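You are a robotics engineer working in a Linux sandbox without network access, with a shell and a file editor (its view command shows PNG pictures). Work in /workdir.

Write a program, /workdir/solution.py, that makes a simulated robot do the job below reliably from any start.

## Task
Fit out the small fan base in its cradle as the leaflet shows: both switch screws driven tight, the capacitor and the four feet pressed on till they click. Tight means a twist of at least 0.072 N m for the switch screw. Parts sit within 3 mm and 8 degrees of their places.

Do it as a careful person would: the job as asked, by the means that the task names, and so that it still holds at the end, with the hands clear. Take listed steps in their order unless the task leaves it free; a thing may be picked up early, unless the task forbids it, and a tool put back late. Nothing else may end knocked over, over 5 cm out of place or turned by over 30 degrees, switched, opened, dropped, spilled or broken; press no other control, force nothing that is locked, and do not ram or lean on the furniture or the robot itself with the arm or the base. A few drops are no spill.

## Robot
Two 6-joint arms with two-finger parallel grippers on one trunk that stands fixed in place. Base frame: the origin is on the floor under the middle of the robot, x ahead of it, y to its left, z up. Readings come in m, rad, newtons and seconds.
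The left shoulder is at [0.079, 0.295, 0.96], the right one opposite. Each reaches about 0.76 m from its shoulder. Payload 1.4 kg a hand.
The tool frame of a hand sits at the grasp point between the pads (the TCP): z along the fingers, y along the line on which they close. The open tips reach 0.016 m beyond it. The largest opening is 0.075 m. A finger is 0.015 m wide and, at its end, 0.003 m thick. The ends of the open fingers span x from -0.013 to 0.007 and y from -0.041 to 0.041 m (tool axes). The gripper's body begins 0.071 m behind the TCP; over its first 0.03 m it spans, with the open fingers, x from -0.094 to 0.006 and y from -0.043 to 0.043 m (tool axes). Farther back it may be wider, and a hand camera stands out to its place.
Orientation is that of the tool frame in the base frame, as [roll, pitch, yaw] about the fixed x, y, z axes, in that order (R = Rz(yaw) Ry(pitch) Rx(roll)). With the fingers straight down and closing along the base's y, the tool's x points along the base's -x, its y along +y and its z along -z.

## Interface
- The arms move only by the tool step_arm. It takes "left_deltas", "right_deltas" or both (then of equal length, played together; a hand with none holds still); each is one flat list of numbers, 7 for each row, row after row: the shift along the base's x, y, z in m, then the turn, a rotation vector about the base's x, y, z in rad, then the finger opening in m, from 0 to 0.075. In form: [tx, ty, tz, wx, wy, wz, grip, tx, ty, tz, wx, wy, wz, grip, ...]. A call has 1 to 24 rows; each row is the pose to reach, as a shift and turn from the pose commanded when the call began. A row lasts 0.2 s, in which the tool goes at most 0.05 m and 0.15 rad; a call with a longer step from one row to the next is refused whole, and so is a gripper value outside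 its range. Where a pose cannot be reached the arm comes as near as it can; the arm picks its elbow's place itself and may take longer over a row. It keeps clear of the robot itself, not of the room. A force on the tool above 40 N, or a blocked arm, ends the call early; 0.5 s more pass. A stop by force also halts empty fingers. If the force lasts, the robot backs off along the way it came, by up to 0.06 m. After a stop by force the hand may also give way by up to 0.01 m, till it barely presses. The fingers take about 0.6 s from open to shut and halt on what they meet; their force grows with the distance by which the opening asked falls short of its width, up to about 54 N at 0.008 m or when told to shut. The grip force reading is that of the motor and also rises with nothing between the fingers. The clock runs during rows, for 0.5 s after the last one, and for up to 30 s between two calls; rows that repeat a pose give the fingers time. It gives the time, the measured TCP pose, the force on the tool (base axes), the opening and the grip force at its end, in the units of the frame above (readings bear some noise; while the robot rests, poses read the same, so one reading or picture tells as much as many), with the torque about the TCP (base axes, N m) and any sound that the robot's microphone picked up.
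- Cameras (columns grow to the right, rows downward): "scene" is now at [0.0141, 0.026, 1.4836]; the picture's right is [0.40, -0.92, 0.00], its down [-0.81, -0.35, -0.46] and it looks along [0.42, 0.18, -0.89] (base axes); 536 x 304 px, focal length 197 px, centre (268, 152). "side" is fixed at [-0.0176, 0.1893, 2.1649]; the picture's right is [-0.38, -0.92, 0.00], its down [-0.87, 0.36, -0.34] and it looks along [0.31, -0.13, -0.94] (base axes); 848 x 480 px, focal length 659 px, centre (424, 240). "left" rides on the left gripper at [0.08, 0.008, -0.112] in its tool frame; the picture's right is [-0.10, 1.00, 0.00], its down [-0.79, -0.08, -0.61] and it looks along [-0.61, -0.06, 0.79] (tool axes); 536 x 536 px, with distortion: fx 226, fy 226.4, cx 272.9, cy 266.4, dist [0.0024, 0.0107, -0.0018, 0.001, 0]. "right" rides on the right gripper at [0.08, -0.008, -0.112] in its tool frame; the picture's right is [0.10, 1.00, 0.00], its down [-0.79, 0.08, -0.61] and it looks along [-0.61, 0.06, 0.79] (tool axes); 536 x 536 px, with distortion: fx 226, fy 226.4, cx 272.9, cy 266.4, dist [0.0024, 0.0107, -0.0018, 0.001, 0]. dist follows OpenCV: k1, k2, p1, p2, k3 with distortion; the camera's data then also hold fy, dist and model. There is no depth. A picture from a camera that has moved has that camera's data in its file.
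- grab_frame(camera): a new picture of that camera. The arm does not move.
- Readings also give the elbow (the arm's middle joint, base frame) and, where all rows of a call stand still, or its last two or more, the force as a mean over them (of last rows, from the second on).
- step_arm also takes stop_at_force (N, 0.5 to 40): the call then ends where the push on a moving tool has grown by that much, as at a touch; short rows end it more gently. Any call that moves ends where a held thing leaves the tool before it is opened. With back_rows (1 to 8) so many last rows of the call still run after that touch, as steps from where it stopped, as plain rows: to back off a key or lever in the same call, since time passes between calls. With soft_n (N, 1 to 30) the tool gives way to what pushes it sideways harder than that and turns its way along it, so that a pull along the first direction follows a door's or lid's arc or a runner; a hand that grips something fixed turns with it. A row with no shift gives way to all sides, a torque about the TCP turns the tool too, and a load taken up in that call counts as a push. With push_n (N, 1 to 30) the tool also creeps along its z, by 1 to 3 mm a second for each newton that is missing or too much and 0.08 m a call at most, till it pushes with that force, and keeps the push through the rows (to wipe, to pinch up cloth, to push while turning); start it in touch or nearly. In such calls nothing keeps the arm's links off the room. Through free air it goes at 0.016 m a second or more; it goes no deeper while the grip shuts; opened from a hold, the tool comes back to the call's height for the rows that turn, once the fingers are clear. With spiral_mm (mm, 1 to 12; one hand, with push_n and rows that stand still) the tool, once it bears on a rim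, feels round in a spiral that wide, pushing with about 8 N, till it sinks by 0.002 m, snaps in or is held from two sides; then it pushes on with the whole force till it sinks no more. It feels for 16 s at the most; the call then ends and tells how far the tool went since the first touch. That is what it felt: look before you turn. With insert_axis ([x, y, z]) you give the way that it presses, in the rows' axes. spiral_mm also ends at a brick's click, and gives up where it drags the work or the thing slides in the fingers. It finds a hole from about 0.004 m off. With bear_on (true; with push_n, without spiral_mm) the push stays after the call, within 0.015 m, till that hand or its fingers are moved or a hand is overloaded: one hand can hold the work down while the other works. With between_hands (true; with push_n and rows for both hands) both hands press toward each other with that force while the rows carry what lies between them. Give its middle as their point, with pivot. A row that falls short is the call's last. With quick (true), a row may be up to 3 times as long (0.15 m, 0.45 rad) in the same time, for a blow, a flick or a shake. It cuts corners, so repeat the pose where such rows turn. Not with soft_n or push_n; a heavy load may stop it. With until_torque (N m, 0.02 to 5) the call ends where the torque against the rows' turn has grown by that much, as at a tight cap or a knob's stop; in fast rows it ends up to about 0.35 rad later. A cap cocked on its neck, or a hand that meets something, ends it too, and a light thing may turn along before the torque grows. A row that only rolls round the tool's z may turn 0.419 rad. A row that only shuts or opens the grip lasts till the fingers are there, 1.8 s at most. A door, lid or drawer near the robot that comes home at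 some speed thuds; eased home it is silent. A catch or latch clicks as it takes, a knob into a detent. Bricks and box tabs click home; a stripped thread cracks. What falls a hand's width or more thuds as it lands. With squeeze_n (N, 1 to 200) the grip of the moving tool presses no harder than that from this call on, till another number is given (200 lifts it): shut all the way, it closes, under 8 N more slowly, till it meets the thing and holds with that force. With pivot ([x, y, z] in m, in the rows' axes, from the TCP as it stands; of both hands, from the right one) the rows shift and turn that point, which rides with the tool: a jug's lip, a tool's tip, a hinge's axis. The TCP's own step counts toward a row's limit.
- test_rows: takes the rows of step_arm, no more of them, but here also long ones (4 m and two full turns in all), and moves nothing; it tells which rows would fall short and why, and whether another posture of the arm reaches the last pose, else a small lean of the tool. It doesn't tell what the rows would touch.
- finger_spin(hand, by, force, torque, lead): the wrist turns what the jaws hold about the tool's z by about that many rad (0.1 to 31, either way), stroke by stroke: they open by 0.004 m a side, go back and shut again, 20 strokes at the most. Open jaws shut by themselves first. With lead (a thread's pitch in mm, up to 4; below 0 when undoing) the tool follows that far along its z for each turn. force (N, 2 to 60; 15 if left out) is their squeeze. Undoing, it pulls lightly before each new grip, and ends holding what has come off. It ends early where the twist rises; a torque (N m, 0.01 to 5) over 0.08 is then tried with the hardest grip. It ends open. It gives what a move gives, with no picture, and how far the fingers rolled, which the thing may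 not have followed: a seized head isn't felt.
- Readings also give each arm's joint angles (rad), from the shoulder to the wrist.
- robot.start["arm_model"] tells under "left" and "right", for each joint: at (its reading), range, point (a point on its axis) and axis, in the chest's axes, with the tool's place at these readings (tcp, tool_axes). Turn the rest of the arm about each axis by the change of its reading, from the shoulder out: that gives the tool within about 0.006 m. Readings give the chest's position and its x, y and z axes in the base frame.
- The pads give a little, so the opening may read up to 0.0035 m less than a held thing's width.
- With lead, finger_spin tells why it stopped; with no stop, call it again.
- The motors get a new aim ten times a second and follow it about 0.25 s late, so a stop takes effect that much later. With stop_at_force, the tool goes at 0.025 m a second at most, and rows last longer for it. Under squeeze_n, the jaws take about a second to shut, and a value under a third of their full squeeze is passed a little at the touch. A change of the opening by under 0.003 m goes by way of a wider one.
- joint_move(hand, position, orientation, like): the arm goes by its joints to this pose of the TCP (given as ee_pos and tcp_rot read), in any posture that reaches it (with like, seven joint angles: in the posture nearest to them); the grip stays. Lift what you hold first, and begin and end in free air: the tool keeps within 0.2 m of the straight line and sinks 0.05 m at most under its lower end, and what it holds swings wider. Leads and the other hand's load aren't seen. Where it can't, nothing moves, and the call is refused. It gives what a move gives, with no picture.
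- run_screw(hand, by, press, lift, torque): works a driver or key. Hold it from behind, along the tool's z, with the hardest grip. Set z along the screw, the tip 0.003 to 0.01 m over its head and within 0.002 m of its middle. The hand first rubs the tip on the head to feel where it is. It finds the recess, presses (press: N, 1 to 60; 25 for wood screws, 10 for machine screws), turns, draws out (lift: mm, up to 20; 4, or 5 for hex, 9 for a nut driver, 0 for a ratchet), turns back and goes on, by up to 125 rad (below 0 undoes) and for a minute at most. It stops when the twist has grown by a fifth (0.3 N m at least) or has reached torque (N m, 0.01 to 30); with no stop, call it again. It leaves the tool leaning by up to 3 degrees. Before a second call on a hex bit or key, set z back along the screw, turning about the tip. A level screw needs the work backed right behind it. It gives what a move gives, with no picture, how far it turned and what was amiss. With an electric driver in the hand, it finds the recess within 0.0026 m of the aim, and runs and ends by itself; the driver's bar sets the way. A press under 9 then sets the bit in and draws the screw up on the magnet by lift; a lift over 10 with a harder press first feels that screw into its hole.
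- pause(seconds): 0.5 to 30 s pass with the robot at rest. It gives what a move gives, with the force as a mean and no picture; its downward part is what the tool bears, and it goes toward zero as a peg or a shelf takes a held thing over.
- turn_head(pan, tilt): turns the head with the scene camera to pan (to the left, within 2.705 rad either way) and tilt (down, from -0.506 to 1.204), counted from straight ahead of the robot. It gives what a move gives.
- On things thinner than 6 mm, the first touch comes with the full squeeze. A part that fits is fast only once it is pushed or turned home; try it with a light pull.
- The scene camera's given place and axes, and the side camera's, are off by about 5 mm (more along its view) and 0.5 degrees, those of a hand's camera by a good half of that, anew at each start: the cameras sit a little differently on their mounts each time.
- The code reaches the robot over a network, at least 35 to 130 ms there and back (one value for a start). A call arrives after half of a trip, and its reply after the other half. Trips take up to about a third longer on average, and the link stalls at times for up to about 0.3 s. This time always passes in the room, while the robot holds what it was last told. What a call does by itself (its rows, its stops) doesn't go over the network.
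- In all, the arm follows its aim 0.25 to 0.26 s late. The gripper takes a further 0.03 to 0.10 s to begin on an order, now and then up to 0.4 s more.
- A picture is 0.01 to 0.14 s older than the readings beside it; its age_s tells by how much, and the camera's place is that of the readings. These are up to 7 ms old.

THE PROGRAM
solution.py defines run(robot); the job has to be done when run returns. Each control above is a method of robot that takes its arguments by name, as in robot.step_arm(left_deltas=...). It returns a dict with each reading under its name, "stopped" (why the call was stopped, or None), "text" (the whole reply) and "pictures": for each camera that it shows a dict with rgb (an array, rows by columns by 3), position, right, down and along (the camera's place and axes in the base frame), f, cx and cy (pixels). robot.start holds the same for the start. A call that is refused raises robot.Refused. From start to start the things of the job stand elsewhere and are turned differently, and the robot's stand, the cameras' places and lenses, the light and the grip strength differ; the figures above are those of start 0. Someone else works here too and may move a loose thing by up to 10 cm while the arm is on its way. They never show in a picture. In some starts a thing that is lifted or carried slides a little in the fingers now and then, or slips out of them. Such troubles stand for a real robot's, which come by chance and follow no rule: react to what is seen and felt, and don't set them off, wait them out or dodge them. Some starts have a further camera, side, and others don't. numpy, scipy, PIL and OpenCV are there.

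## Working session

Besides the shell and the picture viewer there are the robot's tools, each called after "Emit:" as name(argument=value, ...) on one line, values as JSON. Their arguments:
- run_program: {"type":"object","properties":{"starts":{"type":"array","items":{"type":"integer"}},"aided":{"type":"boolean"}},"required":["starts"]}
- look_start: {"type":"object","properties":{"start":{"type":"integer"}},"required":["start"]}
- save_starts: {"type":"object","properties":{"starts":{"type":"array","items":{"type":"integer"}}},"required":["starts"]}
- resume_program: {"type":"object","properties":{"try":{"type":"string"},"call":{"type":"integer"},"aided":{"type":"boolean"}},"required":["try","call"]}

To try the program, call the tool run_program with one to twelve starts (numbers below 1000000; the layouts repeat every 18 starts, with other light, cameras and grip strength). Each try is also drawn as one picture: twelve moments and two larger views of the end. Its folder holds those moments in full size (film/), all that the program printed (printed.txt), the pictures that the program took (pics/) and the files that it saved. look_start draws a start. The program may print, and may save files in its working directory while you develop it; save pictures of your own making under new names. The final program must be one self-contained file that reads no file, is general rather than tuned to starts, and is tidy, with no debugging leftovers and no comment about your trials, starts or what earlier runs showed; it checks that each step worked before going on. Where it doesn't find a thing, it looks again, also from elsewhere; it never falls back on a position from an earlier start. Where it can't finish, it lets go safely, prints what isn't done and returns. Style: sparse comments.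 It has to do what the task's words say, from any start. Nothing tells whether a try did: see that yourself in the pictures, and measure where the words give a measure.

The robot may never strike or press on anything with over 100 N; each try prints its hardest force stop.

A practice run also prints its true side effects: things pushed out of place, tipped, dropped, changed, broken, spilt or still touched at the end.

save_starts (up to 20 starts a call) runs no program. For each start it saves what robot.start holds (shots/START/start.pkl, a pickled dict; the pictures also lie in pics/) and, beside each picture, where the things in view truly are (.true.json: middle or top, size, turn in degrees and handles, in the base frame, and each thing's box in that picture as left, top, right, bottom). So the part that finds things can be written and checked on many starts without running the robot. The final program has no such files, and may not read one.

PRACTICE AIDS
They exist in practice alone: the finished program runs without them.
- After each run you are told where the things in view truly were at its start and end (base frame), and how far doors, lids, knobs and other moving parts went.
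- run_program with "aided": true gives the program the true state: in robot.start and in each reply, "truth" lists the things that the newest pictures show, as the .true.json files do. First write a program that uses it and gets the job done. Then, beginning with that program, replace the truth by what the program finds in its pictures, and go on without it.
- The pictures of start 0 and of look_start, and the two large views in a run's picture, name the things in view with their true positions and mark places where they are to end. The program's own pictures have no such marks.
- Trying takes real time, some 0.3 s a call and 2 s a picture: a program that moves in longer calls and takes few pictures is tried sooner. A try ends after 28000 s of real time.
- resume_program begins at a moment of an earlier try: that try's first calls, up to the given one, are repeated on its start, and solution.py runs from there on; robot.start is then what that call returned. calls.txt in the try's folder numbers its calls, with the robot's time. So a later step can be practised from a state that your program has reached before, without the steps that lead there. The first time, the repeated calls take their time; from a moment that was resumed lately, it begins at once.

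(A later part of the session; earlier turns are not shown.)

```bash
cd /workdir && cat src/plan.py src/handle.py
```

```text
# ---------------------------------------------------------------- choosing grips

def grip_costs(bench, arm, thing, T, slack, grips=None, least=0.001):
    """For each grip of the thing at the pose T the least cost of having the hand there, and the tool's pose for it."""
    G, width = grips or thing.kind.grips[:2]
    tools = T @ thing.kind.turns[:, None] @ G
    cost = np.full(tools.shape[:2], np.inf)
    ok = (abs(tools[..., 2, 1]) < 0.125) & (tools[..., 2, 2] < 0.05)
    room, elbow = np.zeros((2,) + ok.shape)
    q, room[ok] = arm.reach(tools[ok])
    elbow[ok] = q[:, 2]
    for w in np.unique(width):
        some = (room > 0.01) & (width == w)
        if some.any():
            hand = tools[some]
            clear = bench.room(arm, hand, hand_balls(round((w + slack) / MM), arm.side), but=thing, alone=True)
            eye = hand[:, :3, :3] @ unit(arm.lens[:3, 3])
            cost[some] = np.where(clear < least, np.inf, (np.arccos(-hand[:, 2, 2].clip(-1, 1)) / 0.9) ** 2 + (1 - eye[:, 2]) + 30 * hand[:, 2, 1] ** 2
                                  + 1.5 * np.maximum(0, 1 - room[some] / 0.2) ** 2 + 7 * np.maximum(0, 1.05 - elbow[some]) ** 2 + 1.5 * np.maximum(0, 1 - clear / 0.004) ** 2)
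    best = cost.argmin(0)
    return cost.min(0), tools[best, np.arange(len(G))]


def seat_costs(bench, arm, thing, seat, grips=None, least=0.001):
    """As grip_costs for the part in its seat; where the fingers have no room there, they may let go a little above it."""
    best = None
    for drop in np.linspace(0, seat.drop, 4 if seat.drop else 1):
        cost, tools = grip_costs(bench, arm, thing, shifted(bench.base @ seat.T, EZ * drop), 0.005, grips, least)
        cost = cost + drop * 120
        if best is None:
            best = [cost, tools, np.zeros(len(cost))]
        else:
            better = cost < best[0]
            best[0][better], best[1][better], best[2][better] = cost[better], tools[better], drop
    return best


def spare_spots(bench, thing):
    """Free places on the bench within easy reach of the left arm, of the right arm and of both."""
    grid = apply(bench.base, [(x, y, 0.004) for x in np.arange(bench.front, 0.1, 0.01) for y in np.arange(-0.42, 0.3, 0.01)])
    ball = np.zeros((1, 4))
    saved, bench.ceiling = bench.ceiling, 0
    free = bench.room(None, [pose(None, p) for p in grid], ball, but=thing, alone=True) - thing.shape.ball[3]
    bench.ceiling = saved
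    cramped = 3 * np.maximum(0, 0.03 - free) + 10 * (free < 0.008)
    away = [np.linalg.norm(grid[:, :2] - arm.root[:2], axis=1) for arm in bench.arms]
    scores = [abs(away[0] - 0.38), abs(away[1] - 0.38), np.maximum(*away)]
    return [grid[k] for k in {(score + cramped).argmin() for score in scores} if free[k] > 0.008]


class Move:
    """One arm takes the thing by a grip and brings the tool to a pose; the thing lies in the rest, or is in its seat if that is None."""

    def __init__(self, cost, arm, G, width, take, put=None, rest=None, drop=0.0):
        self.cost, self.arm, self.G, self.width, self.take, self.put, self.rest, self.drop = cost, arm, G, width, take, put, rest, drop
        self.slack, self.room = 0.009, 0.001


def next_move(bench, thing, seat, relays=True):
    """The first move of the cheapest way to the seat, which may lead over up to three spare places."""
    G, width, own = thing.kind.grips
    here = [grip_costs(bench, arm, thing, thing.T, 0.009) for arm in bench.arms]
    there = [seat_costs(bench, arm, thing, seat) for arm in bench.arms]
    start, goal = np.array([h[0] for h in here]) + own, np.array([t[0] for t in there])
    a, g = np.unravel_index((start + goal).argmin(), start.shape)
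    best = Move((start + goal)[a, g], bench.arms[a], G[g], width[g], here[a][1][g], there[a][1][g], None, there[a][2][g])
    if relays and best.cost > 6 and np.isfinite(start).any():
        stops = []
        for spot in spare_spots(bench, thing):
            for index, rest in enumerate(thing.kind.rests[:None if thing.rest else 1]):
                period = 2 * math.pi / (len(thing.kind.turns) if abs(rest[2, 2]) > 0.99 else 1)
                for yaw in np.arange(0, period - 1e-6, math.pi / 6):
                    both = [grip_costs(bench, arm, thing, flat(spot[0], spot[1], TABLE, yaw) @ rest, 0.009) for arm in bench.arms]
                    stops.append((np.array([b[0] for b in both]), [b[1] for b in both], index))
        costs = np.array([s[0].ravel() for s in stops]).reshape(len(stops), start.size)
        fare = np.tile(own, 2) + 1.5
        onward = (costs + goal.ravel() + fare).min(1)
        links = np.array([(costs + row + fare).min(1) for row in costs]).reshape(len(stops), len(stops))
        for _ in range(2 if stops else 0):
            onward = np.minimum(onward, (links + onward).min(1))
        total = costs + start.ravel() + onward[:, None]
        if stops and total.min() < best.cost:
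            k, a, g = np.unravel_index(total.argmin(), (len(stops),) + start.shape)
            best = Move(total.min(), bench.arms[a], G[g], width[g], here[a][1][g], stops[k][1][a][g], stops[k][2])
    return best if np.isfinite(best.cost) else None


def choose(bench, seat):
    """Which loose part goes to the seat, and its first move; parts of a kind are shared out among their seats."""
    for arm in bench.arms:
        arm.fix = np.eye(4)
    seats = [seat] + [s for s in SEATS if s.name == seat.name and s is not seat and not s.done]
    loose = [t for t in bench.things if t.name == seat.name and not t.fitted]
    if len(loose) < len(seats):
        raise Trouble('a %s is not to be found' % seat.name)
    order = (0,)
    if len(loose) > 1:
        here = [[grip_costs(bench, arm, t, t.T, 0.009)[0] for arm in bench.arms] for t in loose]
        there = [[seat_costs(bench, arm, loose[0], s)[0] for arm in bench.arms] for s in seats]
        costs = [[min(15, (np.array(h) + t + loose[0].kind.grips[2]).min()) for t in there] for h in here]
        order = min(itertools.permutations(range(len(loose))), key=lambda p: sum(costs[i][k] for k, i in enumerate(p)) + 0.01 * costs[p[0]][0])
    move = next_move(bench, loose[order[0]], seat)
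    if move is None:
        raise Trouble('no grip for the ' + seat.name)
    return loose[order[0]], move


class Seat:
    """A part's place in the base. depth: how far it goes down after it first meets something. drop: how high it may be let go.
    near: the height under which it is surely in."""

    def __init__(self, name, x, y, z, depth, near, drop=0.0, clicks=False, fine=0.75):
        self.name, self.T, self.done = name, flat(x * MM, y * MM, z * MM), False
        self.depth, self.near, self.drop, self.clicks, self.fine = depth * MM, near * MM, drop * MM, clicks, fine


SEATS = ([Seat(colour + ' key', -34, y, FLOOR - 12.5, 12.5, 2.5, 4) for colour, y in (('red', 33), ('white', 11), ('yellow', -11), ('blue', -33))]
         + [Seat('switch', -34, 0, BOSS, 8.6, 2)] + [Seat('screw', -34, y, BOSS - 4.3, 7.3, 2, fine=0.6) for y in (61, -61)]
         + [Seat('capacitor', 18, -47, FLOOR, 9, 5, clicks=True), Seat('terminal', 6, 8, FLOOR, 10, 2.5, 3), Seat('weight', 18, 55, FLOOR, 13, 2.5, 3),
            Seat('grommet', 73.65, 0, 62.4, 17.6, 2.5, 10), Seat('plate', 0, 0, POST, 3.2, 1.2)]
         + [Seat('foot', x, y, RIM - 11.5, 11.5, 5.5, clicks=True, fine=0.6) for x, y in POSTS])


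# ---------------------------------------------------------------- taking, carrying and fitting

def nearest_turn(kind, T, like):
    """Of the poses that look the same as T the one nearest to another."""
    if kind.round:
        x = T[:3, :3].T @ like[:3, 0]
        return T @ flat(0, 0, 0, math.atan2(x[1], x[0]))
    return max((T @ turn for turn in kind.turns), key=lambda S: np.trace(S[:3, :3].T @ like[:3, :3]))


def best_fit(view, shape, starts, stiff, prior, reaches=(4, 3, 2, 1.5, 1.5)):
    return max((fit_edges(shape, T, [view], stiff, reaches, prior) for T in starts), key=lambda fit: fit.score)


def unhide(view, T):
    view.hiders = [h for h in view.hiders if h[1] is not T]


def shows(view, shape, T):
    """The share of the shape's edges that the picture could show."""
    return len(view.visible(shape, T)) / max(1, len(shape.seen(apply(inv(T), view.T[:3, 3]))))


def presence(bench, view, thing, T):
    """The share of the thing's outline in the picture that is filled with its colour."""
    sort_colours(bench, view)
    mask = paint(view, np.zeros(view.odd.shape, np.uint8), thing.shape, T)
    y, x = np.nonzero(cv2.erode(mask, np.ones((3, 3))))
    pts = view.on_level(np.c_[x, y], apply(T, thing.kind.middle)[2]) if len(x) else np.zeros((0, 3))
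    ok = ~view.hidden(pts[::3])
    return np.mean((view.odd & np.isin(view.colour, FAMILY[thing.kind.colour]))[y, x][::3][ok]) if ok.sum() > 3 else 0.0


def confirm(view, thing):
    """Correct the thing's pose by a close picture. False: it is not there. None: its place does not show."""
    unhide(view, thing.T)
    if shows(view, thing.shape, thing.T) < (0.25 if thing.name == 'plate' else 0.5):
        return None
    starts = [shifted(thing.T, np.r_[d, 0] * 0.0035) for d in ((0, 0), *COMPASS[::2])]
    fit = best_fit(view, thing.shape, starts, lying(thing.kind, thing.T, 0.003, 0.1), thing.T, (5, 4, 3, 2, 1.5, 1.5))
    filled = presence(view, thing, fit.T)
    say('confirm', thing.name, 'share %.2f presence %.2f base %.2f' % (fit.share, filled, view.share), (fit.T - thing.T)[:3, 3] * 1e3, pic=(view, thing.shape, fit.T))
    if fit.share > 0.6 and filled > 0.2 or fit.share > 0.35 and filled > 0.55:
        thing.T = fit.T
        return True
    return False


def leeway(R, shift, turn):
    """Weights for Arm.settle: what the tool may be off by along and about these axes (mm, mrad)."""
    return block_diag(R.T, R.T) / (np.r_[np.ones(3) * shift, np.ones(3) * turn] * 1e-3)[:, None]


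def upright_axes(tool):
    """Axes with z up and y along the line on which the fingers close."""
    return flat(0, 0, 0, math.atan2(-tool[0, 1], tool[1, 1]))[:3, :3]


def finger_room(bench, arm, tools, gap, but):
    return bench.room(arm, tools, hand_balls(round(gap / MM), arm.side), but=but, alone=True)


def way_out(bench, arm, tool, balls, but=None):
    """The direction, in the plane of the pads, in which the hand best backs off from the pose."""
    def merit(d):
        tools = np.array([shifted(tool, d * s) for s in (0.006, 0.012, 0.02, 0.03, 0.045, 0.06)])
        room = np.minimum(0.012, bench.room(arm, tools, balls, but=but, alone=True))
        return room.mean() + room.min() + 0.003 * d[2] - 0.001 * d @ tool[:3, 2] - 0.02 * np.mean(arm.reach(tools)[1] < 0)

    ways = [tool[:3, :3] @ (math.sin(a), 0, -math.cos(a)) for a in np.radians(np.arange(-90, 91, 10))]
    return max((d for d in ways if d[2] > 0.6), key=merit)


def back_off(bench, arm, but=None, least=0.03):
    """Leave a tight place, until there is room to travel."""
    tool = arm.tool()
    back = way_out(bench, arm, tool, arm.balls(), but)
    path = []
    for s in (0.005, 0.013, 0.02, 0.03, 0.045, 0.06, 0.08):
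        q, room = arm.solve(shifted(tool, back * s))
        path.append(q if room > 0 else bench.raised(arm, arm.q, s))
        if s >= least and bench.room(arm, arm.tool(path[-1]), alone=True)[0] > 0.015:
            break
    arm.follow(path, pace=0.5)


def take(bench, move, thing):
    """True if the hand has the thing; if not, the thing's place is known anew."""
    arm, first = move.arm, thing.T
    grip = inv(thing.T) @ move.take
    slack = next((s for s in (0.024, 0.02, 0.016, 0.012) if finger_room(bench, arm, move.take, move.width + s, thing)[0] > 0.004), move.slack)
    gap = move.width + slack
    back = way_out(bench, arm, move.take, hand_balls(round(gap / MM), arm.side), thing)
    above = max(0.006, (apply(thing.T, thing.shape.hull)[:, 2].max() + 0.004 - apply(move.take, (0, 0, 0.016))[2]) / back[2])

    def at(distance):
        return shifted(thing.T @ grip, back * distance)

    def room(*distances):
        return finger_room(bench, arm, [at(s) for s in distances], gap, thing).min()

    def watched(distance):
        view = bench.look(arm)
        unhide(view, thing.T)
        fit = fit_edges(thing.shape, thing.T, [view], lying(thing.kind, first, 0.003, 0.1), (4, 3, 2, 1.5, 1.5), first)
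        if fit.share > 0.5 and fit.count > 12 and shows(view, thing.shape, thing.T) > 0.25:
            thing.T = fit.T
        watched.dbg = (view, thing.shape, thing.T), fit.share, view.share
        return at(distance)

    stops = [0, above, above + 0.018]
    while room(stops[-1]) < 0.012 and len(stops) < 7 and arm.reach(at(stops[-1] + 0.015))[1] > 0:
        stops.append(stops[-1] + 0.015)
    bench.travel(arm, arm.solve(at(stops[-1]))[0], gap)
    there = confirm(bench.look(arm), thing)
    if there is None:
        view = bench.look_at(arm, thing.at, 0.15 + thing.shape.ball[3], thing=thing)
        there = view is not None and confirm(view, thing)
        if there is not False:
            bench.travel(arm, arm.solve(at(stops[-1]))[0])
            bench.look(arm)
    if there is False:
        recover(bench, thing, thing.at)
        return False
    if arm.reach(at(0))[1] < 0 or room(0) < move.room - 0.002:
        say('grip no longer fits')
        return False
    axes, n = upright_axes(move.take), len(arm.dbg)
    for near, far in reversed(list(zip(stops, stops[1:]))):
        tight = min(room(near, (near + far) / 2) + 0.002, 1 if near else slack / 2) / MM
        if tight < 7:
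            arm.settle(lambda: watched(far), leeway(axes, (max(1.2, tight / 2.5), max(1.0, tight / 3.5), 4), 30), tries=6)
        arm.follow([arm.solve(at(s))[0] for s in ((near + far) / 2, near + 0.001)], pace=0.3)
    off = arm.settle(lambda: watched(0), leeway(axes, np.array([1.3, 1.0, 1]) * thing.kind.ease, (35, 70, 40)), tries=10)
    slip = untwist(inv(at(0)) @ arm.tool())
    if off < 2.5:
        arm.fingers(0)
    say('take', thing.name, arm.name, 'q2 %.2f slack %.0f room %.0f off %.1f n %d' % (arm.q[2], slack * 1e3, tight, off, len(arm.dbg) - n), slip * 1e3,
        'gap %.1f of %.1f' % (arm.gap * 1e3, move.width * 1e3), 'share %.2f base %.2f' % watched.dbg[1:], pic=watched.dbg[0])
    if not -0.005 < arm.gap - move.width < 0.002:
        arm.fingers(gap)
        arm.follow([arm.solve(at(s))[0] for s in stops[1:]], pace=0.4)
        return False
    thing.held, thing.T, thing.width, arm.load = inv(move.G @ twist(slip * (1, 0, 1, 0, 1, 0))), None, move.width, thing
    back_off(bench, arm)
    gauge(bench.look(arm), True)
    return True


def in_hand(thing, tool):
    """How firmly the pads fix the held thing's pose, for fit_edges: it slides downward most easily."""
    down = tool[2, :3] * (1, 0, 1) * 0.0025
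    loose = block_diag(np.diag(np.square([0.0012, 0.0005, 0.0012])) + np.outer(down, down), np.diag(np.square([0.02, 0.08, 0.02 + 0.2 * thing.kind.round])))
    A = adjoint(pose(None, (0, 0, -0.01)) @ thing.held)
    stiff = A.T @ np.linalg.inv(loose) @ A
    stiff[5, 5] += 1e6 * thing.kind.round
    return stiff


def gauge(view, fresh=False):
    """See how the hand holds its load. Unless it is freshly taken, only a clear slide counts."""
    thing, P = view.arm.load, view.load
    unhide(view, P)
    across = unit(np.cross(EY, thing.held[:3, 3] - view.arm.lens[:3, 3]))
    pivot = pose(None, (0, 0, 0.01))
    starts = [view.tool @ shifted(thing.held, across * s * MM) for s in (0, -3, 3, -6, 6)]
    starts += [view.tool @ pivot @ pose(rot(EY * a * min(0.15, 0.004 / thing.shape.ball[3]))) @ inv(pivot) @ thing.held for a in (-1, 1, -2, 2)]
    fit = best_fit(view, thing.shape, starts, in_hand(thing, view.tool), P)
    still = fit_edges(thing.shape, P, [view], [1e-4] * 3 + [2e-3] * 3, (1.5, 1.5))
    pts = thing.shape.P[view.visible(thing.shape, P)]
    moved = np.linalg.norm(view.project(apply(fit.T, pts)) - view.project(apply(P, pts)), axis=1).max() if len(pts) else 0
    change = fit.share > 0.45 and (fresh or moved > 1.2 and fit.share > still.share + 0.2 and fit.score > still.score + 3)
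    if fresh or change:
        say('gauge', 'share %.2f was %.2f n %d moved %.1f base %.2f' % (fit.share, still.share, fit.count, moved, view.share),
            untwist(inv(view.tool) @ fit.T @ inv(thing.held)) * 1e3, pic=(view, thing.shape, fit.T))
    if change:
        thing.held = inv(view.tool) @ fit.T
    return view


def release(bench, arm):
    thing = arm.load
    arm.shake([arm.q], [0.6] * 2)
    thing.T, thing.held, arm.load = arm.tool() @ thing.held, None, None
    slack = next((s for s in (0.016, 0.012, 0.008) if finger_room(bench, arm, arm.tool(), thing.width + s, thing)[0] > 0.0015), 0.005)
    arm.fingers(thing.width + slack)
    back_off(bench, arm, thing)


def set_down(bench, arm, goal, rest):
    thing = arm.load

    def tool(height=0.0):
        return shifted(goal, EZ * height) @ inv(thing.held)

    bench.travel(arm, arm.solve(tool(0.025))[0])
    arm.follow([arm.solve(tool(0.006))[0]], pace=0.3)
    gauge(bench.look(arm))
    arm.settle(lambda: tool(0.004), leeway(np.eye(3), (4, 4, 2), (20, 20, 60)), tries=6)
    for _ in range(3):
        before = arm.tool()[2, 3]
        arm.dip(0.005)
        if before - arm.tool()[2, 3] < 0.002 and before < tool(0.005)[2, 3]:
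            break
    off = (arm.tool() - tool())[:3, 3]
    release(bench, arm)
    thing.T, thing.rest = shifted(goal, off * (1, 1, 0)), rest
    say('set down', off * 1e3, thing.at, tru(thing.name.split()[-1], thing.at))


def aim(arm, goal, tip, hover, shift, lean, spin, tries):
    """Hold the tool so that lowering it by the shoulder brings it to the goal; tip is the point that counts."""
    lever = arm.tool()[:3, :3] @ tip
    moved = np.block([[np.eye(3), np.cross(lever, np.eye(3))], [np.zeros((3, 3)), np.eye(3)]])
    arc = moved @ arm.chain.jacobian(arm.q)[:, 1]
    along = np.eye(6) - np.outer(arc / arc[2] * (1, 1, 0, 1, 1, 1), np.eye(6)[2])
    return arm.settle(goal, leeway(np.eye(3), (shift, shift, 2), (lean, lean, spin)) @ along @ moved, np.eye(6)[2] * hover / 0.002, tries)


class Fitting:
    """Brings the thing that an arm holds into its seat, which it may be let go above by drop."""

    def __init__(self, bench, arm, seat, goal, drop):
        self.bench, self.arm, self.thing, self.seat, self.goal, self.drop = bench, arm, arm.load, seat, goal, drop
        self.aside, self.touches = np.zeros(3), 0

    def tool(self, height):
        return shifted(self.goal, EZ * height + self.aside) @ inv(self.thing.held)

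    def at(self, height):
        return self.arm.solve(self.tool(height))[0]

    @property
    def error(self):
        return (self.arm.tool() @ self.thing.held - self.goal)[:3, 3]

    @property
    def tip(self):
        return self.thing.held[:3, 3]

    def see(self, tag=None):
        self.view = gauge(self.bench.look(self.arm))
        if tag:
            say(tag, untwist(inv(self.goal) @ self.arm.tool() @ self.thing.held)[3:] * 1e3, 'xyz', self.error * 1e3, 'base %.2f' % self.view.share,
                tru_in(self.bench, self.thing, self.goal), pic=(self.view, self.thing.shape, self.arm.tool() @ self.thing.held) if tag == ' stuck' else None)
        return self.error[2]

    def watched(self, height):
        self.see()
        return self.tool(height)

    def learn(self, level):
        """The camera tells little about the distance to the thing; the height at which it bears on something does."""
        ray = unit(self.tip - self.arm.lens[:3, 3])
        loose = np.outer(ray, ray) * 1.5 ** 2 / (1 + self.touches) + np.diag([0.1, 0, 0.1])
        up = self.arm.tool()[2, :3]
        self.thing.held = shifted(self.thing.held, loose @ up / (up @ loose @ up + 0.5) * np.clip(level - self.error[2], -0.003, 0.003))
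        self.touches += 1

    def enter(self):
        arm, seat, size = self.arm, self.seat, self.thing.shape.ball[3]
        n = len(arm.dbg)
        off = aim(arm, lambda: self.watched(seat.depth), self.tip, 0.0035, seat.fine, min(30, 1.2 / size), 90 if self.thing.kind.round else min(25, 0.6 / size), 8)
        say(' aim %.1f n %d q2 %.2f' % (off, len(arm.dbg) - n, arm.q[2]), self.error * 1e3, 'aside', self.aside[:2] * 1e3)
        low = max(seat.depth - 0.006, self.drop - 0.001, -0.002)
        arm.dip(self.error[2] - low)
        height = self.see(' dip')
        if height > seat.depth + 0.002:
            arm.dip(height - low, 1.5, self.tip)
            height = self.see(' dip again')
        level = height
        for force in (2.5, 4, 6):
            if height < self.drop + seat.near:
                return True
            if force > 2.5 and height > seat.depth - 0.002:
                break
            arm.shake([arm.q, self.at(max(self.drop - 0.001, height - 0.005))], [0.9] * 4, -EZ * force, self.tip)
            height = self.see(' shaken')
        if height < self.drop + seat.near:
            return True
        self.see(' stuck')
        if abs(height - level) < 0.0015 and level > seat.depth - 0.003:
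            self.learn(seat.depth)
        return False

    def press(self):
        before = self.arm.clicks
        for force in (6, 10, 14, 18, 22):
            self.arm.dip(0.001, force, self.tip)
            say(' push', force, self.error * 1e3, self.arm.clicks - before)
            if self.arm.clicks > before:
                return True
        self.see(' no click')
        return False

    def run(self):
        arm, seat, clicks = self.arm, self.seat, self.arm.clicks
        heights = seat.depth + np.array([0.02, 0.03, 0.045, 0.06])
        high = next((h for h in heights if self.bench.room(arm, self.tool(h), alone=True)[0] > 0.012), heights[-1])
        self.bench.travel(arm, self.bench.raised(arm, self.at(seat.depth), high - seat.depth))
        gauge(self.bench.look(arm), True)
        if self.bench.room(arm, self.tool(seat.depth + 0.008), alone=True)[0] < 0.006:
            arm.settle(lambda: self.watched(high), leeway(np.eye(3), (1.5, 1.5, 6), 30), tries=4)
        arm.follow([self.at(h) for h in np.linspace(high, seat.depth + 0.006, 4)[1:]], pace=0.3)
        for attempt in range(14):
            if self.enter() and (not seat.clicks or arm.clicks > clicks or self.press()):
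                say('IN', self.thing.name, 'attempt', attempt)
                return True
            arm.follow([self.at(h) for h in np.linspace(self.error[2], seat.depth + 0.005, 3)[1:]], pace=0.3)
            self.aside = np.r_[COMPASS[attempt * 7 % 16], 0] * 0.0005 * math.sqrt(max(0, attempt - 1))
        back_off(self.bench, arm)
        return False


def lift_in_seat(view, thing, T):
    """How high the thing stands over its seat by the picture; None if it does not show there."""
    unhide(view, thing.T)
    stiff = np.diag(1 / np.square([0.0006, 0.0006, 0.004, 0.04, 0.04, 0.001 if thing.kind.round else 0.03]))
    fit = best_fit(view, thing.shape, [shifted(T, EZ * h * MM) for h in (0, 3, 6, 9, 12)], stiff, T)
    say('check', thing.name, 'share %.2f n %d base %.2f' % (fit.share, fit.count, view.share), untwist(inv(T) @ fit.T) * 1e3, tru_in(None, thing, T), pic=(view, thing.shape, fit.T))
    return (fit.T - T)[2, 3] if fit.share > 0.4 else None


def insert(bench, arm, seat):
    thing = arm.load
    cost, tools, drop = seat_costs(bench, arm, thing, seat, (inv(thing.held)[None], np.array([thing.width])), -0.001)
    if not np.isfinite(cost[0]):
        say('held badly')
        return False
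    goal = shifted(tools[0] @ thing.held, -EZ * drop[0])
    if not Fitting(bench, arm, seat, goal, drop[0]).run():
        return False
    release(bench, arm)
    thing.T, thing.fitted = goal, True
    lift_in_seat(bench.look(arm), thing, goal)
    return True


def put_aside(bench, arm):
    """Lay the load down wherever the hand can."""
    thing, best = arm.load, (np.inf,)
    for spot in spare_spots(bench, thing):
        for index, rest in enumerate(thing.kind.rests):
            for yaw in np.arange(0, 2 * math.pi, math.pi / 6):
                cost, tools = grip_costs(bench, arm, thing, flat(spot[0], spot[1], TABLE, yaw) @ rest, 0.009, (inv(thing.held)[None], np.array([thing.width])))
                best = min(best, (cost[0] + 3 * (index > 0), tools[0], index), key=lambda b: b[0])
    if not np.isfinite(best[0]):
        raise Trouble('no place to lay down the ' + thing.name)
    set_down(bench, arm, best[1] @ thing.held, best[2])


def fit_part(bench, seat):
    for _ in range(10):
        thing, move = choose(bench, seat)
        arm = move.arm
        say('move', thing.name, arm.name, 'cost %.1f' % move.cost, 'tilt', np.degrees(np.arccos([-move.take[2, 2], -move.put[2, 2]])), move.rest, move.drop)
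        bench.park(bench.other(arm))
        try:
            if not take(bench, move, thing):
                continue
            if move.rest is None and insert(bench, arm, seat):
                seat.done = True
                return
            if move.rest is not None and arm.reach(move.put @ inv(move.G) @ inv(thing.held))[1] > 0:
                set_down(bench, arm, move.put @ inv(move.G), move.rest)
            else:
                put_aside(bench, arm)
        except Dropped:
            say('DROPPED')
            near, thing.held, arm.load = arm.tool()[:3, 3], None, None
            arm.anchor()
            back_off(bench, arm)
            recover(bench, thing, near)
    raise Trouble('the %s does not go in' % seat.name)
```

```bash
cd /workdir && cat src/find.py src/devlog.py; cat tmp/e.py; cat tmp/pinch.py
```

```text
# ---------------------------------------------------------------- finding the parts

COMPASS = np.array([[math.cos(a), math.sin(a)] for a in np.arange(16) * math.pi / 8])
FAMILY = {GREY: (GREY, BENCH), RED: (RED,), YELLOW: (YELLOW,), BLUE: (BLUE,), GREEN: (GREEN, MAT), WOOD: (WOOD,)}
BENCH_TOP = np.array([(x, y, 0) for x in np.arange(-0.18, 0.14, 0.008) for y in np.arange(-0.32, 0.32, 0.008)])
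USUALLY_AT = {'plate': (0, 0.3, 0), 'driver': (0.1, -0.3, 0)}


def paint(view, mask, shape, T, value=1):
    M = inv(view.T) @ T
    for corners in shape.corners:
        X = apply(M, corners)
        if (X[:, 2] > 0.005).sum() > 2:
            uv = view.pixels(X[X[:, 2] > 0.005])
            cv2.fillConvexPoly(mask, cv2.convexHull(np.round(uv * 8).astype(np.int32)), value, shift=3)
    return mask


def grown(mask, by):
    return cv2.dilate(mask.astype(np.uint8), cv2.getStructuringElement(cv2.MORPH_ELLIPSE, (2 * by + 1,) * 2)) > 0


def sort_colours(bench, view):
    """Gives the view a colour name for each pixel, its shade against the bench, and a mask of what stands out."""
    top = apply(bench.base, BENCH_TOP)
    top = top[view.inside(view.project(top)) & (apply(inv(view.T), top)[:, 2] > 0.02)]
    L = np.log(view.img + 6)
    hue = np.stack([L[..., 0] - L[..., 1], L[..., 2] - L[..., 1]], -1)
    arm, (x, y) = view.arm, np.round(view.project(top[~view.hidden(top)])).astype(int).T
    bare = hue[y, x][L[y, x, 1] > 3.8]
    tint = arm.tint = np.median(bare, 0) if len(bare) > 60 else arm.tint
    view.colour = np.array([cdist(row - tint, HUES, 'sqeuclidean').argmin(1) for row in hue], np.uint8)
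    light, plain = L[::4, ::4, 1], (view.colour[::4, ::4] == BENCH) & (L[::4, ::4, 1] > 3.6)
    weight = plain
    for _ in range(2):
        share = cv2.GaussianBlur(weight.astype(np.float32), (0, 0), 7)
        level = (cv2.GaussianBlur(light * weight, (0, 0), 7) + 5e-3) / (share + 1e-3)
        weight = plain & (abs(light - level) < 0.2)
    view.shade = (L[..., 1] - cv2.resize(level, L.shape[1::-1])).astype(np.float16)
    view.odd = (view.colour != BENCH) | (view.shade < -0.6) | (view.shade > 0.22)


class Blob:
    def __init__(self, view, pixels, unsure):
        reach = pixels @ COMPASS.T
        ends = pixels[reach.argmax(0)]
        self.reach, self.middle = reach.max(0) + 0.4, pixels.mean(0)
        self.sure = ~unsure[ends[:, 1], ends[:, 0]]
        self.shade = float(np.median(view.shade[pixels[:, 1], pixels[:, 0]]))


def blobs(view, colour, hidden):
    mask = view.odd & np.isin(view.colour, FAMILY[colour]) & ~hidden
    others = view.odd & ~mask & ~hidden & (cv2.erode(view.odd.astype(np.uint8), np.ones((5, 5))) > 0)
    strong = np.isin(view.colour, (RED, YELLOW, BLUE, TEAL, GREEN, WOOD)) & others
    strong = cv2.morphologyEx(strong.astype(np.uint8), cv2.MORPH_OPEN, np.ones((4, 4)))
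    if colour == GREY:
        mask &= ~grown(strong & (view.colour != WOOD), 2)
    unsure = grown(hidden, 2) | (grown(strong, 3) if colour == GREY else False) | (grown(others, 2) if colour == WOOD else False)
    unsure[:3], unsure[-3:], unsure[:, :3], unsure[:, -3:] = True, True, True, True
    solid = cv2.morphologyEx(mask.astype(np.uint8), cv2.MORPH_CLOSE, np.ones((3, 3)))
    if colour != GREY:
        solid = cv2.morphologyEx(solid, cv2.MORPH_OPEN, np.ones((3, 3)))
    count, names, stats, _ = cv2.connectedComponentsWithStats(solid)
    for k in np.nonzero(stats[1:, 4] > 14)[0] + 1:
        x, y, w, h = stats[k, :4]
        yield Blob(view, np.argwhere(names[y:y + h, x:x + w] == k)[:, ::-1] + (x, y), unsure)


def guesses(view, blob, kind, floor):
    """Ways the part could lie to cover the blob, as (misfit, rest, pose), the best first."""
    out = []
    if blob.sure.sum() < 9:
        return out
    for index, rest in enumerate(kind.rests):
        upright = abs(rest[2, 2]) > 0.99
        yaws = np.arange(0, 2 * math.pi / (len(kind.turns) if upright else 1) - 1e-6, math.pi / 12)
        turned_ = np.array([flat(0, 0, floor, a) @ rest for a in yaws])
        pts = kind.blob @ turned_[:, :3, :3].transpose(0, 2, 1) + turned_[:, None, :3, 3]
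        level = (pts[0, :, 2].max() + pts[0, :, 2].min()) / 2
        middle, weight = np.tile(blob.middle, (len(yaws), 1)), blob.sure + 0.02
        solver = np.linalg.pinv(COMPASS * weight[:, None]) * weight
        for turn in range(3):
            at = view.on_level(middle, level) * (1, 1, 0)
            uv = view.project((pts + at[:, None]).reshape(-1, 3)).reshape(len(yaws), -1, 2)
            reach = (uv @ COMPASS.T).max(1)
            step = (blob.reach - reach) @ solver.T
            left = blob.reach - reach - step @ COMPASS.T
            left -= np.clip(np.average(left, 1, weight), -0.5, 0.5 if kind.colour == GREY else 1.2)[:, None]
            size = (reach[:, :8] + reach[:, 8:]).mean(1)
            misfit = np.sqrt(np.mean(np.where(blob.sure, left, np.maximum(left, 0)) ** 2, 1) * 16 / blob.sure.sum()) / (size + 10)
            middle = middle + step
            if misfit.min() > 0.2:
                break
        at = view.on_level(middle, level) * (1, 1, 0)
        dips = np.nonzero((misfit <= np.roll(misfit, 1)) & (misfit <= np.roll(misfit, -1)) & (misfit < 0.085))[0]
        out += [(misfit[k], index, shifted(turned_[k], at[k])) for k in dips]
    return sorted(out, key=lambda g: g[0] + 0.012 * (g[1] > 0))


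def lying(kind, T, slack=0.004, spin=0.2):
    """The stiffness of a pose on the bench, for fit_edges."""
    R = np.kron(np.eye(2), T[:3, :3])
    height, lean = kind.give
    stiff = R.T @ np.diag(1 / np.square([slack, slack, height * MM, lean, lean, spin])) @ R
    stiff[5, 5] += 1e6 * kind.round
    return stiff


class Sighting:
    def __init__(self, name, rest, T, score, view):
        self.name, self.rest, self.T, self.score, self.view = name, rest, T, score, view
        self.at = apply(T, KINDS[name].middle)
        self.weight = 1 / np.linalg.norm(self.at - view.T[:3, 3]) ** 2


def sightings(view, names, hidden, where, floor=TABLE):
    """The parts of these names that the picture may show at places which pass the test where."""
    out = []
    for colour in {KINDS[name].colour for name in names}:
        for blob in blobs(view, colour, hidden):
            if view.rays(blob.middle)[0, 2] > -0.15 or not where(view.on_level(blob.middle, floor + 0.012)[0]):
                continue
            options = [(misfit + 0.012 * (rest > 0), name, rest, T) for name in names
                       if KINDS[name].colour == colour and KINDS[name].off_shade(blob.shade) < 0.35
                       for misfit, rest, T in guesses(view, blob, KINDS[name], floor)[:3]]
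            options.sort(key=lambda o: o[0])
            for misfit, name, rest, T in options[:4]:
                if misfit < options[0][0] + 0.03:
                    kind = KINDS[name]
                    reaches = (8, 6, 4, 3, 2, 1.5) if kind.shape.ball[3] > 0.04 else (3, 2, 1.5, 1.5)
                    fit = fit_edges(kind.shape, T, [view], lying(kind, T), reaches)
                    score = fit.share - 7 * misfit - kind.off_shade(blob.shade) - 0.015 * (~blob.sure).sum()
                    out.append(Sighting(name, rest, fit.T, score, view))
                    out[-1].dbg = (fit.share, misfit, blob.shade, blob.sure.sum())
    return out


def agree(seen, wanted):
    """Sort sightings into things, the best attested first. wanted: how many there are of each name."""
    wanted, found = dict(wanted), []
    seen = [s for s in seen if s.score > 0.2]
    while True:
        best = (0.0, None)
        for seed in seen:
            if wanted.get(seed.name, 0) > 0:
                near, votes = 0.006 + 0.1 * KINDS[seed.name].shape.ball[3], {}
                for s in seen:
                    if (s.name, s.rest) == (seed.name, seed.rest) and np.linalg.norm(s.at - seed.at) < near:
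                        votes[s.view] = max(votes.get(s.view, 0), (s.score - 0.2) ** 2 * s.weight * (0.75 if s.rest else 1))
                merit = sum(votes.values()) + (seed.score - 0.2) ** 2 * seed.weight
                best = (merit, seed) if merit > best[0] else best
        merit, seed = best
        if seed is None:
            return found
        seed.merit = merit
        found.append(seed)
        wanted[seed.name] -= 1
        back, shape = inv(seed.T), KINDS[seed.name].shape
        seen = [s for s in seen if shape.depth(apply(back, [s.at]))[0] > 0.006 or {s.name, seed.name} == {'driver', 'tool block'}]


class Clutter:
    """The space taken by whatever else stands on the bench, carved out of the pictures."""
    STEP, LOW, CELLS = 0.005, np.array([-0.32, -0.56, 0.003]), (104, 200, 20)

    def __init__(self, base, views):
        self.back = inv(base)
        cells = (*self.CELLS[:2], 10)
        pts = apply(base, np.indices(cells).reshape(3, -1).T * self.STEP + self.LOW)
        empty, filled, low = np.zeros(len(pts), bool), np.zeros(len(pts), int), np.arange(len(pts))
        for view, known in views:
            X = apply(inv(view.T), pts[low])
            uv = view.pixels(X)
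            ok = view.inside(uv) & (X[:, 2] > 0.02) & (np.linalg.norm(X, axis=1) < 0.5)
            x, y = np.round(uv[ok]).astype(int).T
            odd = cv2.morphologyEx((view.odd & (view.colour != MAT)).astype(np.uint8), cv2.MORPH_OPEN, np.ones((3, 3))) > 0
            empty[low[ok]] |= ~grown(odd | known, 2)[y, x]
            filled[low[ok]] += (odd & ~known)[y, x]
            low = low[~empty[low]]
        solid = ndimage.binary_opening(((filled > 1) & ~empty).reshape(cells), np.ones((2, 2, 1)))
        solid = np.pad(solid, ((0, 0), (0, 0), (0, self.CELLS[2] - cells[2])))
        self.field = ndimage.distance_transform_edt(~solid).astype(np.float32) * self.STEP - 0.002

    def distance(self, pts):
        cell = (apply(self.back, pts) - self.LOW) / self.STEP
        return ndimage.map_coordinates(self.field, cell.T, order=1, mode='nearest') + np.maximum(cell[:, 2] - self.CELLS[2], 0) * self.STEP


def screened(bench, view, wide=False):
    """The pixels in which the robot, the fixtures or the known things may stand."""
    if not hasattr(view, 'odd'):
        sort_colours(bench, view)
    hands, rest, leaflet = np.zeros((3,) + view.odd.shape, np.uint8)
    paint(view, hands, hand_shape(round(view.gap / MM)), view.tool)
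    paint(view, hands, hand_shape(round(view.beside[1] / MM)), view.beside[0])
    for shape, T in bench.solids():
        paint(view, leaflet if shape is LEAFLET else rest, shape, T)
    leaflet = grown(leaflet, 2) & ~np.isin(view.colour, (YELLOW, WOOD, BENCH))
    return grown(hands, 4) | leaflet | (grown(rest, 3) if wide else grown(rest & view.odd, 1))


def study(bench, view, names):
    def on_bench(p):
        x, y, _ = apply(inv(bench.base), p)
        return -0.35 < x < 0.3 and -0.55 < y < 0.45 and np.linalg.norm(p - view.T[:3, 3]) < 0.55

    bench.dress(view)
    view.hiders += [(BASE, bench.base, 0), (CRADLE, bench.base, 0)]
    seen = sightings(view, names, screened(bench, view), on_bench)
    vars(view).pop('img', None)
    return seen


def glance(bench, target, distance, **how):
    """A picture of the point by the nearer free hand."""
    for arm in sorted(bench.arms, key=lambda a: np.linalg.norm(target - a.root)):
        if arm.load is None:
            if np.linalg.norm((bench.other(arm).tool()[:3, 3] - target)[:2]) < 0.25:
                bench.park(bench.other(arm))
            view = bench.look_at(arm, target, distance, **how)
            if view is not None:
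                return view
    return None


def search(bench, wanted, views, near=None):
    """Find the wanted things: in the pictures at hand, by a closer look at what is in doubt, and by looking round."""
    seen = [s for view in views for s in study(bench, view, list(wanted))]
    spots = [(-0.16, y, 0) for y in (0, -0.25, 0.25)] + [(0.12, y, 0) for y in (0.1, -0.1, -0.3)] + [(0, 0.3, 0), (0, -0.3, 0)]
    spots, checked = list(apply(bench.base, spots)), []
    if near is not None:
        spots = [np.r_[near[:2] + 0.09 * d, TABLE] for d in [np.zeros(2), *COMPASS[2::4]]] + spots
    for _ in range(20):
        found = agree(seen, wanted)
        missing = [name for name in wanted if sum(s.name == name for s in found) < wanted[name] and 'block' not in name]
        looks = [sum(np.linalg.norm(s.at - p) < 0.02 for p in checked) for s in found]
        doubtful = [(s, n) for s, n in zip(found, looks) if n < (s.merit < 12 and s.rest > 0) + (s.merit < 5 or s.rest > 0) and 'block' not in s.name]
        say('search', [(s.name, s.rest, round(float(s.merit), 1)) for s in found if s.merit < 9 or s.rest], 'missing', missing)
        if doubtful:
            s, n = doubtful[0]
            checked.append(s.at)
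            view = glance(bench, s.at, 0.13 + 1.6 * KINDS[s.name].shape.ball[3], **({'spin': 1.1} if n else {}))
        elif missing and spots:
            k = min(range(len(spots)), key=lambda k: np.linalg.norm(spots[k] - apply(bench.base, USUALLY_AT[missing[0]]))) \
                if missing[0] in USUALLY_AT and near is None else 0
            view = glance(bench, spots.pop(k), 0.32 if 'plate' in missing else 0.24)
        else:
            break
        if view is not None:
            views.append(view)
            new = study(bench, view, list(wanted))
            if doubtful and not view.hidden(s.at[None])[0] and not any(np.linalg.norm(o.at - s.at) < 0.015 and o.score > 0.2 for o in new):
                seen = [o for o in seen if o.name != s.name or np.linalg.norm(o.at - s.at) > 0.015]
            seen += new
    return agree(seen, wanted)


def recover(bench, thing, near):
    """Find a thing again that is not where it was."""
    thing.T = None
    found = search(bench, {thing.name: 1}, [], near)
    if not found:
        raise Trouble('the %s is not to be found' % thing.name)
    thing.T, thing.rest = found[0].T, found[0].rest


def survey(bench):
    """Calibrate both arms on the base, and find every part."""
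    views = []
    for arm in bench.arms:
        arm.anchor()
        bench.park(arm)
    bench.find_base()
    for arm in bench.arms:
        own = []
        for spin, tilt, grip in ((0, 0.2, OPEN), (1.3, 0.2, 0.05), (-1.3, 0.2, 0.03), (0, 0.7, OPEN)):
            arm.grip = grip
            own.append(bench.look_at(arm, apply(bench.base, (0, 0, 0.06)), 0.24, spin=spin, tilt=tilt))
        arm.grip = 0.02
        spots = [(-0.16, 0.22, 0.24), (-0.17, 0, 0.24), (0.12, 0.06, 0.24), (0.02, 0.28, 0.32), (0.12, -0.12, 0.24)] if arm.side > 0 else \
            [(-0.17, -0.12, 0.24), (-0.14, -0.32, 0.24), (0.11, -0.3, 0.28), (0.1, -0.14, 0.24)]
        own += [bench.look_at(arm, apply(bench.base, (x, y, 0)), distance) for x, y, distance in spots]
        own = [view for view in own if view is not None]
        arm.measure_mount(own)
        for view in own:
            vars(view).pop('img', None)
        views += own
        bench.park(arm)
    for _ in range(3):
        bench.rig.improve()
    bench.learning = False
    for s in search(bench, {name: NUMBER.get(name, 1) for name in KINDS}, views):
        bench.things.append(Thing(s.name, s.T, s.rest))
    bench.clutter = Clutter(bench.base, [(view, screened(bench, view, True)) for view in views])
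    bench.ceiling, bench.front = TABLE, min(apply(inv(bench.base), t.at)[0] for t in bench.things)


import pickle, time, traceback, os, base64, zlib
np.set_printoptions(precision=1, suppress=True, linewidth=200)
SPY = None
class Spy:
    def __init__(s, robot):
        global SPY
        SPY = s
        s._r = robot; s.start = robot.start; s.Refused = robot.Refused; s.calls = []; s.n = 0; s.t = 0; s.truth = None; s.log = open('log.txt', 'w'); s.pics = 0
    def __getattr__(s, k):
        f = getattr(s._r, k)
        def g(**kw):
            s.n += 1
            o = f(**kw); s.t = o.get('t', s.t)
            if o.get('truth') is not None: s.truth = o['truth']
            s.pics += k == 'grab_frame'
            if o.get('stopped') or extra(o.get('text', '')) and k != 'grab_frame': say('  !!', k, extra(o['text'])[:300])
            s.calls.append((k, kw, {a: ({c: {x: y for x, y in p.items() if x != 'rgb'} for c, p in b.items()} if a == 'pictures' else b) for a, b in o.items()}))
            return o
        return g
def extra(text):
    return ' | '.join(l for l in text.split('\n') if l and not l.startswith(('left', 'right', 'chest', 'head', 't:', 'stops so far')))
def draw(v, shape, T, size=300):
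    uv = v.project(apply(T, shape.hull)); lo, hi = uv.min(0), uv.max(0); c = (lo + hi) / 2; r = min(max(hi - lo) / 2 * 1.25 + 14, 270); k = size / (2 * r)
    M = np.array([[k, 0, k * (0.5 - c[0] + r) - 0.5], [0, k, k * (0.5 - c[1] + r) - 0.5]])
    im = cv2.warpAffine(v.rgb, M, (size, size), flags=cv2.INTER_CUBIC).astype(np.float32)
    im = (255 * np.clip(im / max(np.percentile(im, 99.5), 1), 0, 1) ** 0.8).astype(np.uint8)[..., ::-1].copy()
    idx = v.visible(shape, T)
    if len(idx):
        for p in v.project(apply(T, shape.P[idx])) @ M[:, :2].T + M[:, 2]:
            cv2.circle(im, (int(p[0] * 16), int(p[1] * 16)), 12, (255, 0, 255), -1, cv2.LINE_AA, 4)
    return im[::-1, ::-1].copy()
def say(*words, pic=None):
    line = '%d %.0fs ' % (SPY.n, SPY.t) + ' '.join(np.array2string(w, precision=2 if abs(w).max() <= 1 else 1) if isinstance(w, np.ndarray) and w.size else str(w) for w in words)
    print(line, file=SPY.log, flush=True)
    for i, p in enumerate([] if pic is None else pic if isinstance(pic, list) else [pic]):
        im = draw(*p); cv2.putText(im, '%d %s' % (SPY.n, words[0]), (3, 14), 0, 0.5, (0, 0, 255), 1)
        cv2.imwrite('dbg_%04d_%d.jpg' % (SPY.n, i), im)
def freeze(bench):
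    arms = [{k: v for k, v in a.__dict__.items() if k not in ('robot', 'chain', 'load')} | {'chain': a.chain.__dict__, 'load': bench.things.index(a.load) if a.load else None} for a in bench.arms]
    things = [{k: v for k, v in t.__dict__.items() if k not in ('kind', 'shape')} for t in bench.things]
    rest = {k: v for k, v in bench.__dict__.items() if k not in ('robot', 'arms', 'things', 'rig', 'clutter')}
    sight = [(bench.arms.index(s[0]),) + s[1:] for s in bench.rig.sightings]
    return dict(arms=arms, things=things, rest=rest, sight=sight, base=bench.rig.base, clutter=(bench.clutter.back, np.packbits(bench.clutter.field < 0)), n=SPY.n if SPY else 0)
def thaw(robot, d):
    W = Bench.__new__(Bench); W.__dict__.update(d['rest']); W.robot = robot; W.things = []; W.arms = []
    for t in d['things']:
        th = Thing(t['name'], None, 0); th.__dict__.update(t); W.things.append(th)
    for a in d['arms']:
        A = Arm.__new__(Arm); A.__dict__.update(a); A.dbg = []; A.robot = robot; A.chain = Chain.__new__(Chain); A.chain.__dict__.update(a['chain'])
        A.load = None if a['load'] is None else W.things[a['load']]; W.arms.append(A)
    W.rig = Rig(W.arms, d['base']); W.rig.sightings = [(W.arms[s[0]],) + s[1:] for s in d['sight']]
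    W.clutter = Clutter.__new__(Clutter); W.clutter.back = d['clutter'][0]
    solid = np.unpackbits(d['clutter'][1])[:np.prod(Clutter.CELLS)].reshape(Clutter.CELLS) > 0
    W.clutter.field = ndimage.distance_transform_edt(~solid).astype(np.float32) * Clutter.STEP - 0.002
    return W
def checkpoint(bench, tag):
    pickle.dump(freeze(bench), open('state_%s.pkl' % tag, 'wb')); say('CHECKPOINT', tag)
def resumed(robot):
    d = pickle.loads(zlib.decompress(base64.b64decode(STATE))); robot.n = d['n']
    return thaw(robot, d)
def finish(robot):
    import resource
    print('calls', robot.n, 'pics', robot.pics, 't', robot.t, 'cpu', round(time.process_time()), 'MB', resource.getrusage(0).ru_maxrss // 1024)
    pickle.dump(dict(calls=robot.calls, start=robot.start), open('log.pkl', 'wb'))
def trouble():
    say('EXC', traceback.format_exc()[-700:] if not isinstance(sys.exc_info()[1], Trouble) else sys.exc_info()[1])
def tru(name, near=None):
    L = [t for t in SPY.truth or [] if name in t['name'] and 'centre' in t and (name != 'screw' or 'driver' not in t['name'])]
    if near is not None: L = sorted(L, key=lambda t: np.linalg.norm(t['centre'] - near))[:1]
    return [(t['centre'], t['yaw'], t['tilt']) for t in L]
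def tru_in(bench, thing, goal):
    """true centre of the thing less the model's centre in the seat, corrected by the true base"""
    L = tru(thing.name if 'key' not in thing.name else thing.name.split()[0], apply(goal, thing.kind.middle))
    if not L: return ''
    return 'TRUE %s tilt %s' % (np.round((np.array(L[0][0]) - apply(goal, thing.kind.middle)) * 1e3).astype(int).tolist(), L[0][2])
import sys
START = int(os.getcwd().split('start')[-1]) if 'start' in os.getcwd() else 0
SHORT={'ballast weight':'weight','cord grommet':'grommet','piano switch':'switch','push-in foot':'foot','run capacitor':'capacitor','switch screw':'screw','terminal block':'terminal','vented base plate':'plate','yellow cross screwdriver':'driver'}
def patch(W):
    """compare the survey with the truth, and mend it"""
    seen=[]
    for L in [SPY.start.get('truth')]+[c[2].get('truth') for c in SPY.calls]:
        for t in L or []:
            if 'centre' in t and not any(o['name']==t['name'] and np.linalg.norm(np.subtract(o['centre'],t['centre']))<0.004 for o in seen): seen.append(t)
    b=[t for t in seen if t['name']=='small fan base'][0];M=W.base@inv(flat(b['centre'][0],b['centre'][1],TABLE,yaw_of(W.base)+wrap(math.radians(b['yaw']+90)-yaw_of(W.base),math.pi)))
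    good=[t for t in W.things if 'block' in t.name]
    for t in seen:
        n=SHORT.get(t['name'],t['name'].replace('piano ',''))
        if n not in KINDS: continue
        c=apply(M,t['centre']);k=KINDS[n];r=int(np.argmin([abs(np.degrees(np.arccos(R[2,2]))-t['tilt']) for R in k.rests]))
        m=[x for x in W.things if x.name==n and np.linalg.norm((x.at-c)[:2])<0.008 and x.rest==r and (k.round or abs(wrap(yaw_of(x.T)-math.radians(t['yaw']+90)-yaw_of(M),math.pi))<0.2)]
        if m: good.append(m[0])
        else:
            say('PATCH',n,apply(inv(W.base),c)*1e3,t['yaw'],t['tilt'],'had',[(apply(inv(W.base),x.at)*1e3,x.rest) for x in W.things if x.name==n])
            T=flat(c[0],c[1],TABLE,math.radians(t['yaw']+90)+yaw_of(M))@k.rests[r]
            if n=='plate': T[2,3]=t['centre'][2]-0.0062
            good.append(Thing(n,T,r))
    W.things=good
def steps(W,todo):
    for k in todo:
        t0=time.time()
        try:
            if k=='D':
                D=Driving(W);D.MOST=4;D.run(SEATS[5:7])
            elif k=='F':
                D=Driving(W);D.run(SEATS[5:7])
            elif k=='R':
                D=Driving(W);D.fetch(SEATS[5:7]);D.put_back()
            else: fit_part(W,SEATS[k])
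        except Exception:
            trouble()
            for a in W.arms:
                if a.load:
                    t=a.load;a.load=None;t.T=None;t.fitted=True;W.park(a);a.fingers(OPEN)
            if not isinstance(k,str): SEATS[k].done=True
        say('STEP',k,'real %.0f s'%(time.time()-t0));checkpoint(W,str(k))
TODO={2:[0,1,2,3,4],6:[4,5,6,'D'],9:[7,8,9,10],14:[11,12,13,14,15],20:[7,8,9,10],24:[11,12,13,14,15],27:[4,5,6,'D'],32:[4,5,6,'D'],0:['R',10,7],5:['R',11,12],10:[0,1,2,3],17:[7,8,9,10,11]}
def run(robot):
    robot=Spy(robot)
    try:
        W=Bench(robot);survey(W);patch(W);checkpoint(W,'survey')
        steps(W,TODO[START])
        for a in W.arms: W.park(a)
    except Exception: trouble()
    finish(robot)
def surface(shape, step):
    pts = []
    for face in (f for faces in shape.faces for f in faces):
        n = int(np.linalg.norm(face - face[0], axis=1).max() / step) + 2
        u, v = np.indices((n, n)).reshape(2, -1, 1) / (n - 1)
        pts += [face[0] + u * (a - face[0] + v * (b - a)) for a, b in zip(face[1:], face[2:])]
    pts = np.vstack(pts)
    return pts[np.unique(np.round(pts / step), axis=0, return_index=True)[1]]


def pinch(bench, arm, thing):
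    """The best way to nip a thing that no proper grip can get at, as (merit, tool pose, width), found by sampling round the best so far."""
    pts = apply(thing.T, surface(thing.shape, thing.shape.ball[3] / 10))
    top, size, rng = np.r_[thing.at[:2], pts[:, 2].max() - 0.003], thing.shape.ball[3], bench.rng
    heading = math.atan2(*(top - arm.root)[1::-1])

    def rate(x):
        R = Rotation.from_euler('ZYX', x[:, :3] + (heading, 0, 0)).as_matrix() @ DOWN
        tools = np.tile(np.eye(4), (len(x), 1, 1))
        tools[:, :3, :3], tools[:, :3, 3] = R, top + x[:, 3:] * size - R[:, :, 2] * 0.012
        q, spare = arm.reach(tools)
        merit, width, info = np.minimum(0, spare - 0.02) * 100 - 50, np.zeros(len(x)), np.zeros((len(x), 4))
        for k in np.argsort(-spare)[:np.sum(spare > 0)][:400]:
            p = apply(inv(tools[k]), pts) / MM
            inside = pad_overlap(p[:, ::2])
            if (inside > 0).sum() > 3:
                a, b = (p[inside > 0][np.argsort(s * p[inside > 0, 1])[:3]].mean(0) for s in (1, -1))
                near = p[inside > -3, 1]
                tools[k] = tools[k] @ pose(None, EY * (near.max() + near.min()) / 2 * MM)
                width[k] = np.ptp(near) * MM
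                middle = (a[1] + b[1]) / 2
                bite = min(inside[s * (p[:, 1] - middle) > 0.36 * np.ptp(p[:, 1][inside > -6])].max(initial=-3) for s in (1, -1))
                axes = abs(tools[k][:3, 1] @ thing.T[:3, :3])
                askew = math.acos(min(1, max(math.hypot(*axes[:2]), axes[2]) if thing.kind.round else axes.max()))
                info[k, :2] = bite, askew
                merit[k] = min(bite, 4) - 3 * max(0, 2.5 - bite) - (askew / 0.4) ** 2 - 20 * max(0, askew - 0.55) - 4 * max(0, 0.65 - q[k, 2])
        spare = arm.reach(tools)[1]
        gaps = np.ceil(width / 0.002) * 2 + 4
        for gap in np.unique(gaps[width > 0]):
            some = (gaps == gap) & (width > 0)
            clear = bench.room(arm, tools[some], hand_balls(int(gap), arm.side), but=thing, alone=True) / MM
            merit[some] += np.minimum(clear, 2) + 0.3 * np.minimum(clear, 6) + np.minimum(0, spare[some] - 0.02) * 100
            info[some, 2] = clear
        info[:, 3] = q[:, 2]
        return merit, tools, width, info

    x = rng.uniform(-1, 1, (40000, 6)) * (3.1, 1.2, 0.7, 0.4, 0.4, 0.1)
    R = Rotation.from_euler('ZYX', x[:, :3] + (heading, 0, 0)).as_matrix() @ DOWN
    T = np.tile(np.eye(4), (len(x), 1, 1));T[:, :3, :3], T[:, :3, 3] = R, top + x[:, 3:] * size - R[:, :, 2] * 0.012
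    x = x[arm.reach(T)[1] > 0][:400]
    if not len(x): return None
    merit = rate(x)[0]
    for spread in np.geomspace(0.25, 0.02, 12):
        keep = np.argsort(-merit)[:max(5, int(spread * 160))]
        new = x[rng.choice(keep, 300)] + rng.normal(0, spread, (300, 6)) * (1, 0.6, 1, 1, 1, 0.6)
        x, merit = np.vstack([x[keep], new]), np.r_[merit[keep], rate(new)[0]]
    x = x[[merit.argmax()]]
    return [r[0] for r in rate(x)] + [x[0]]
```

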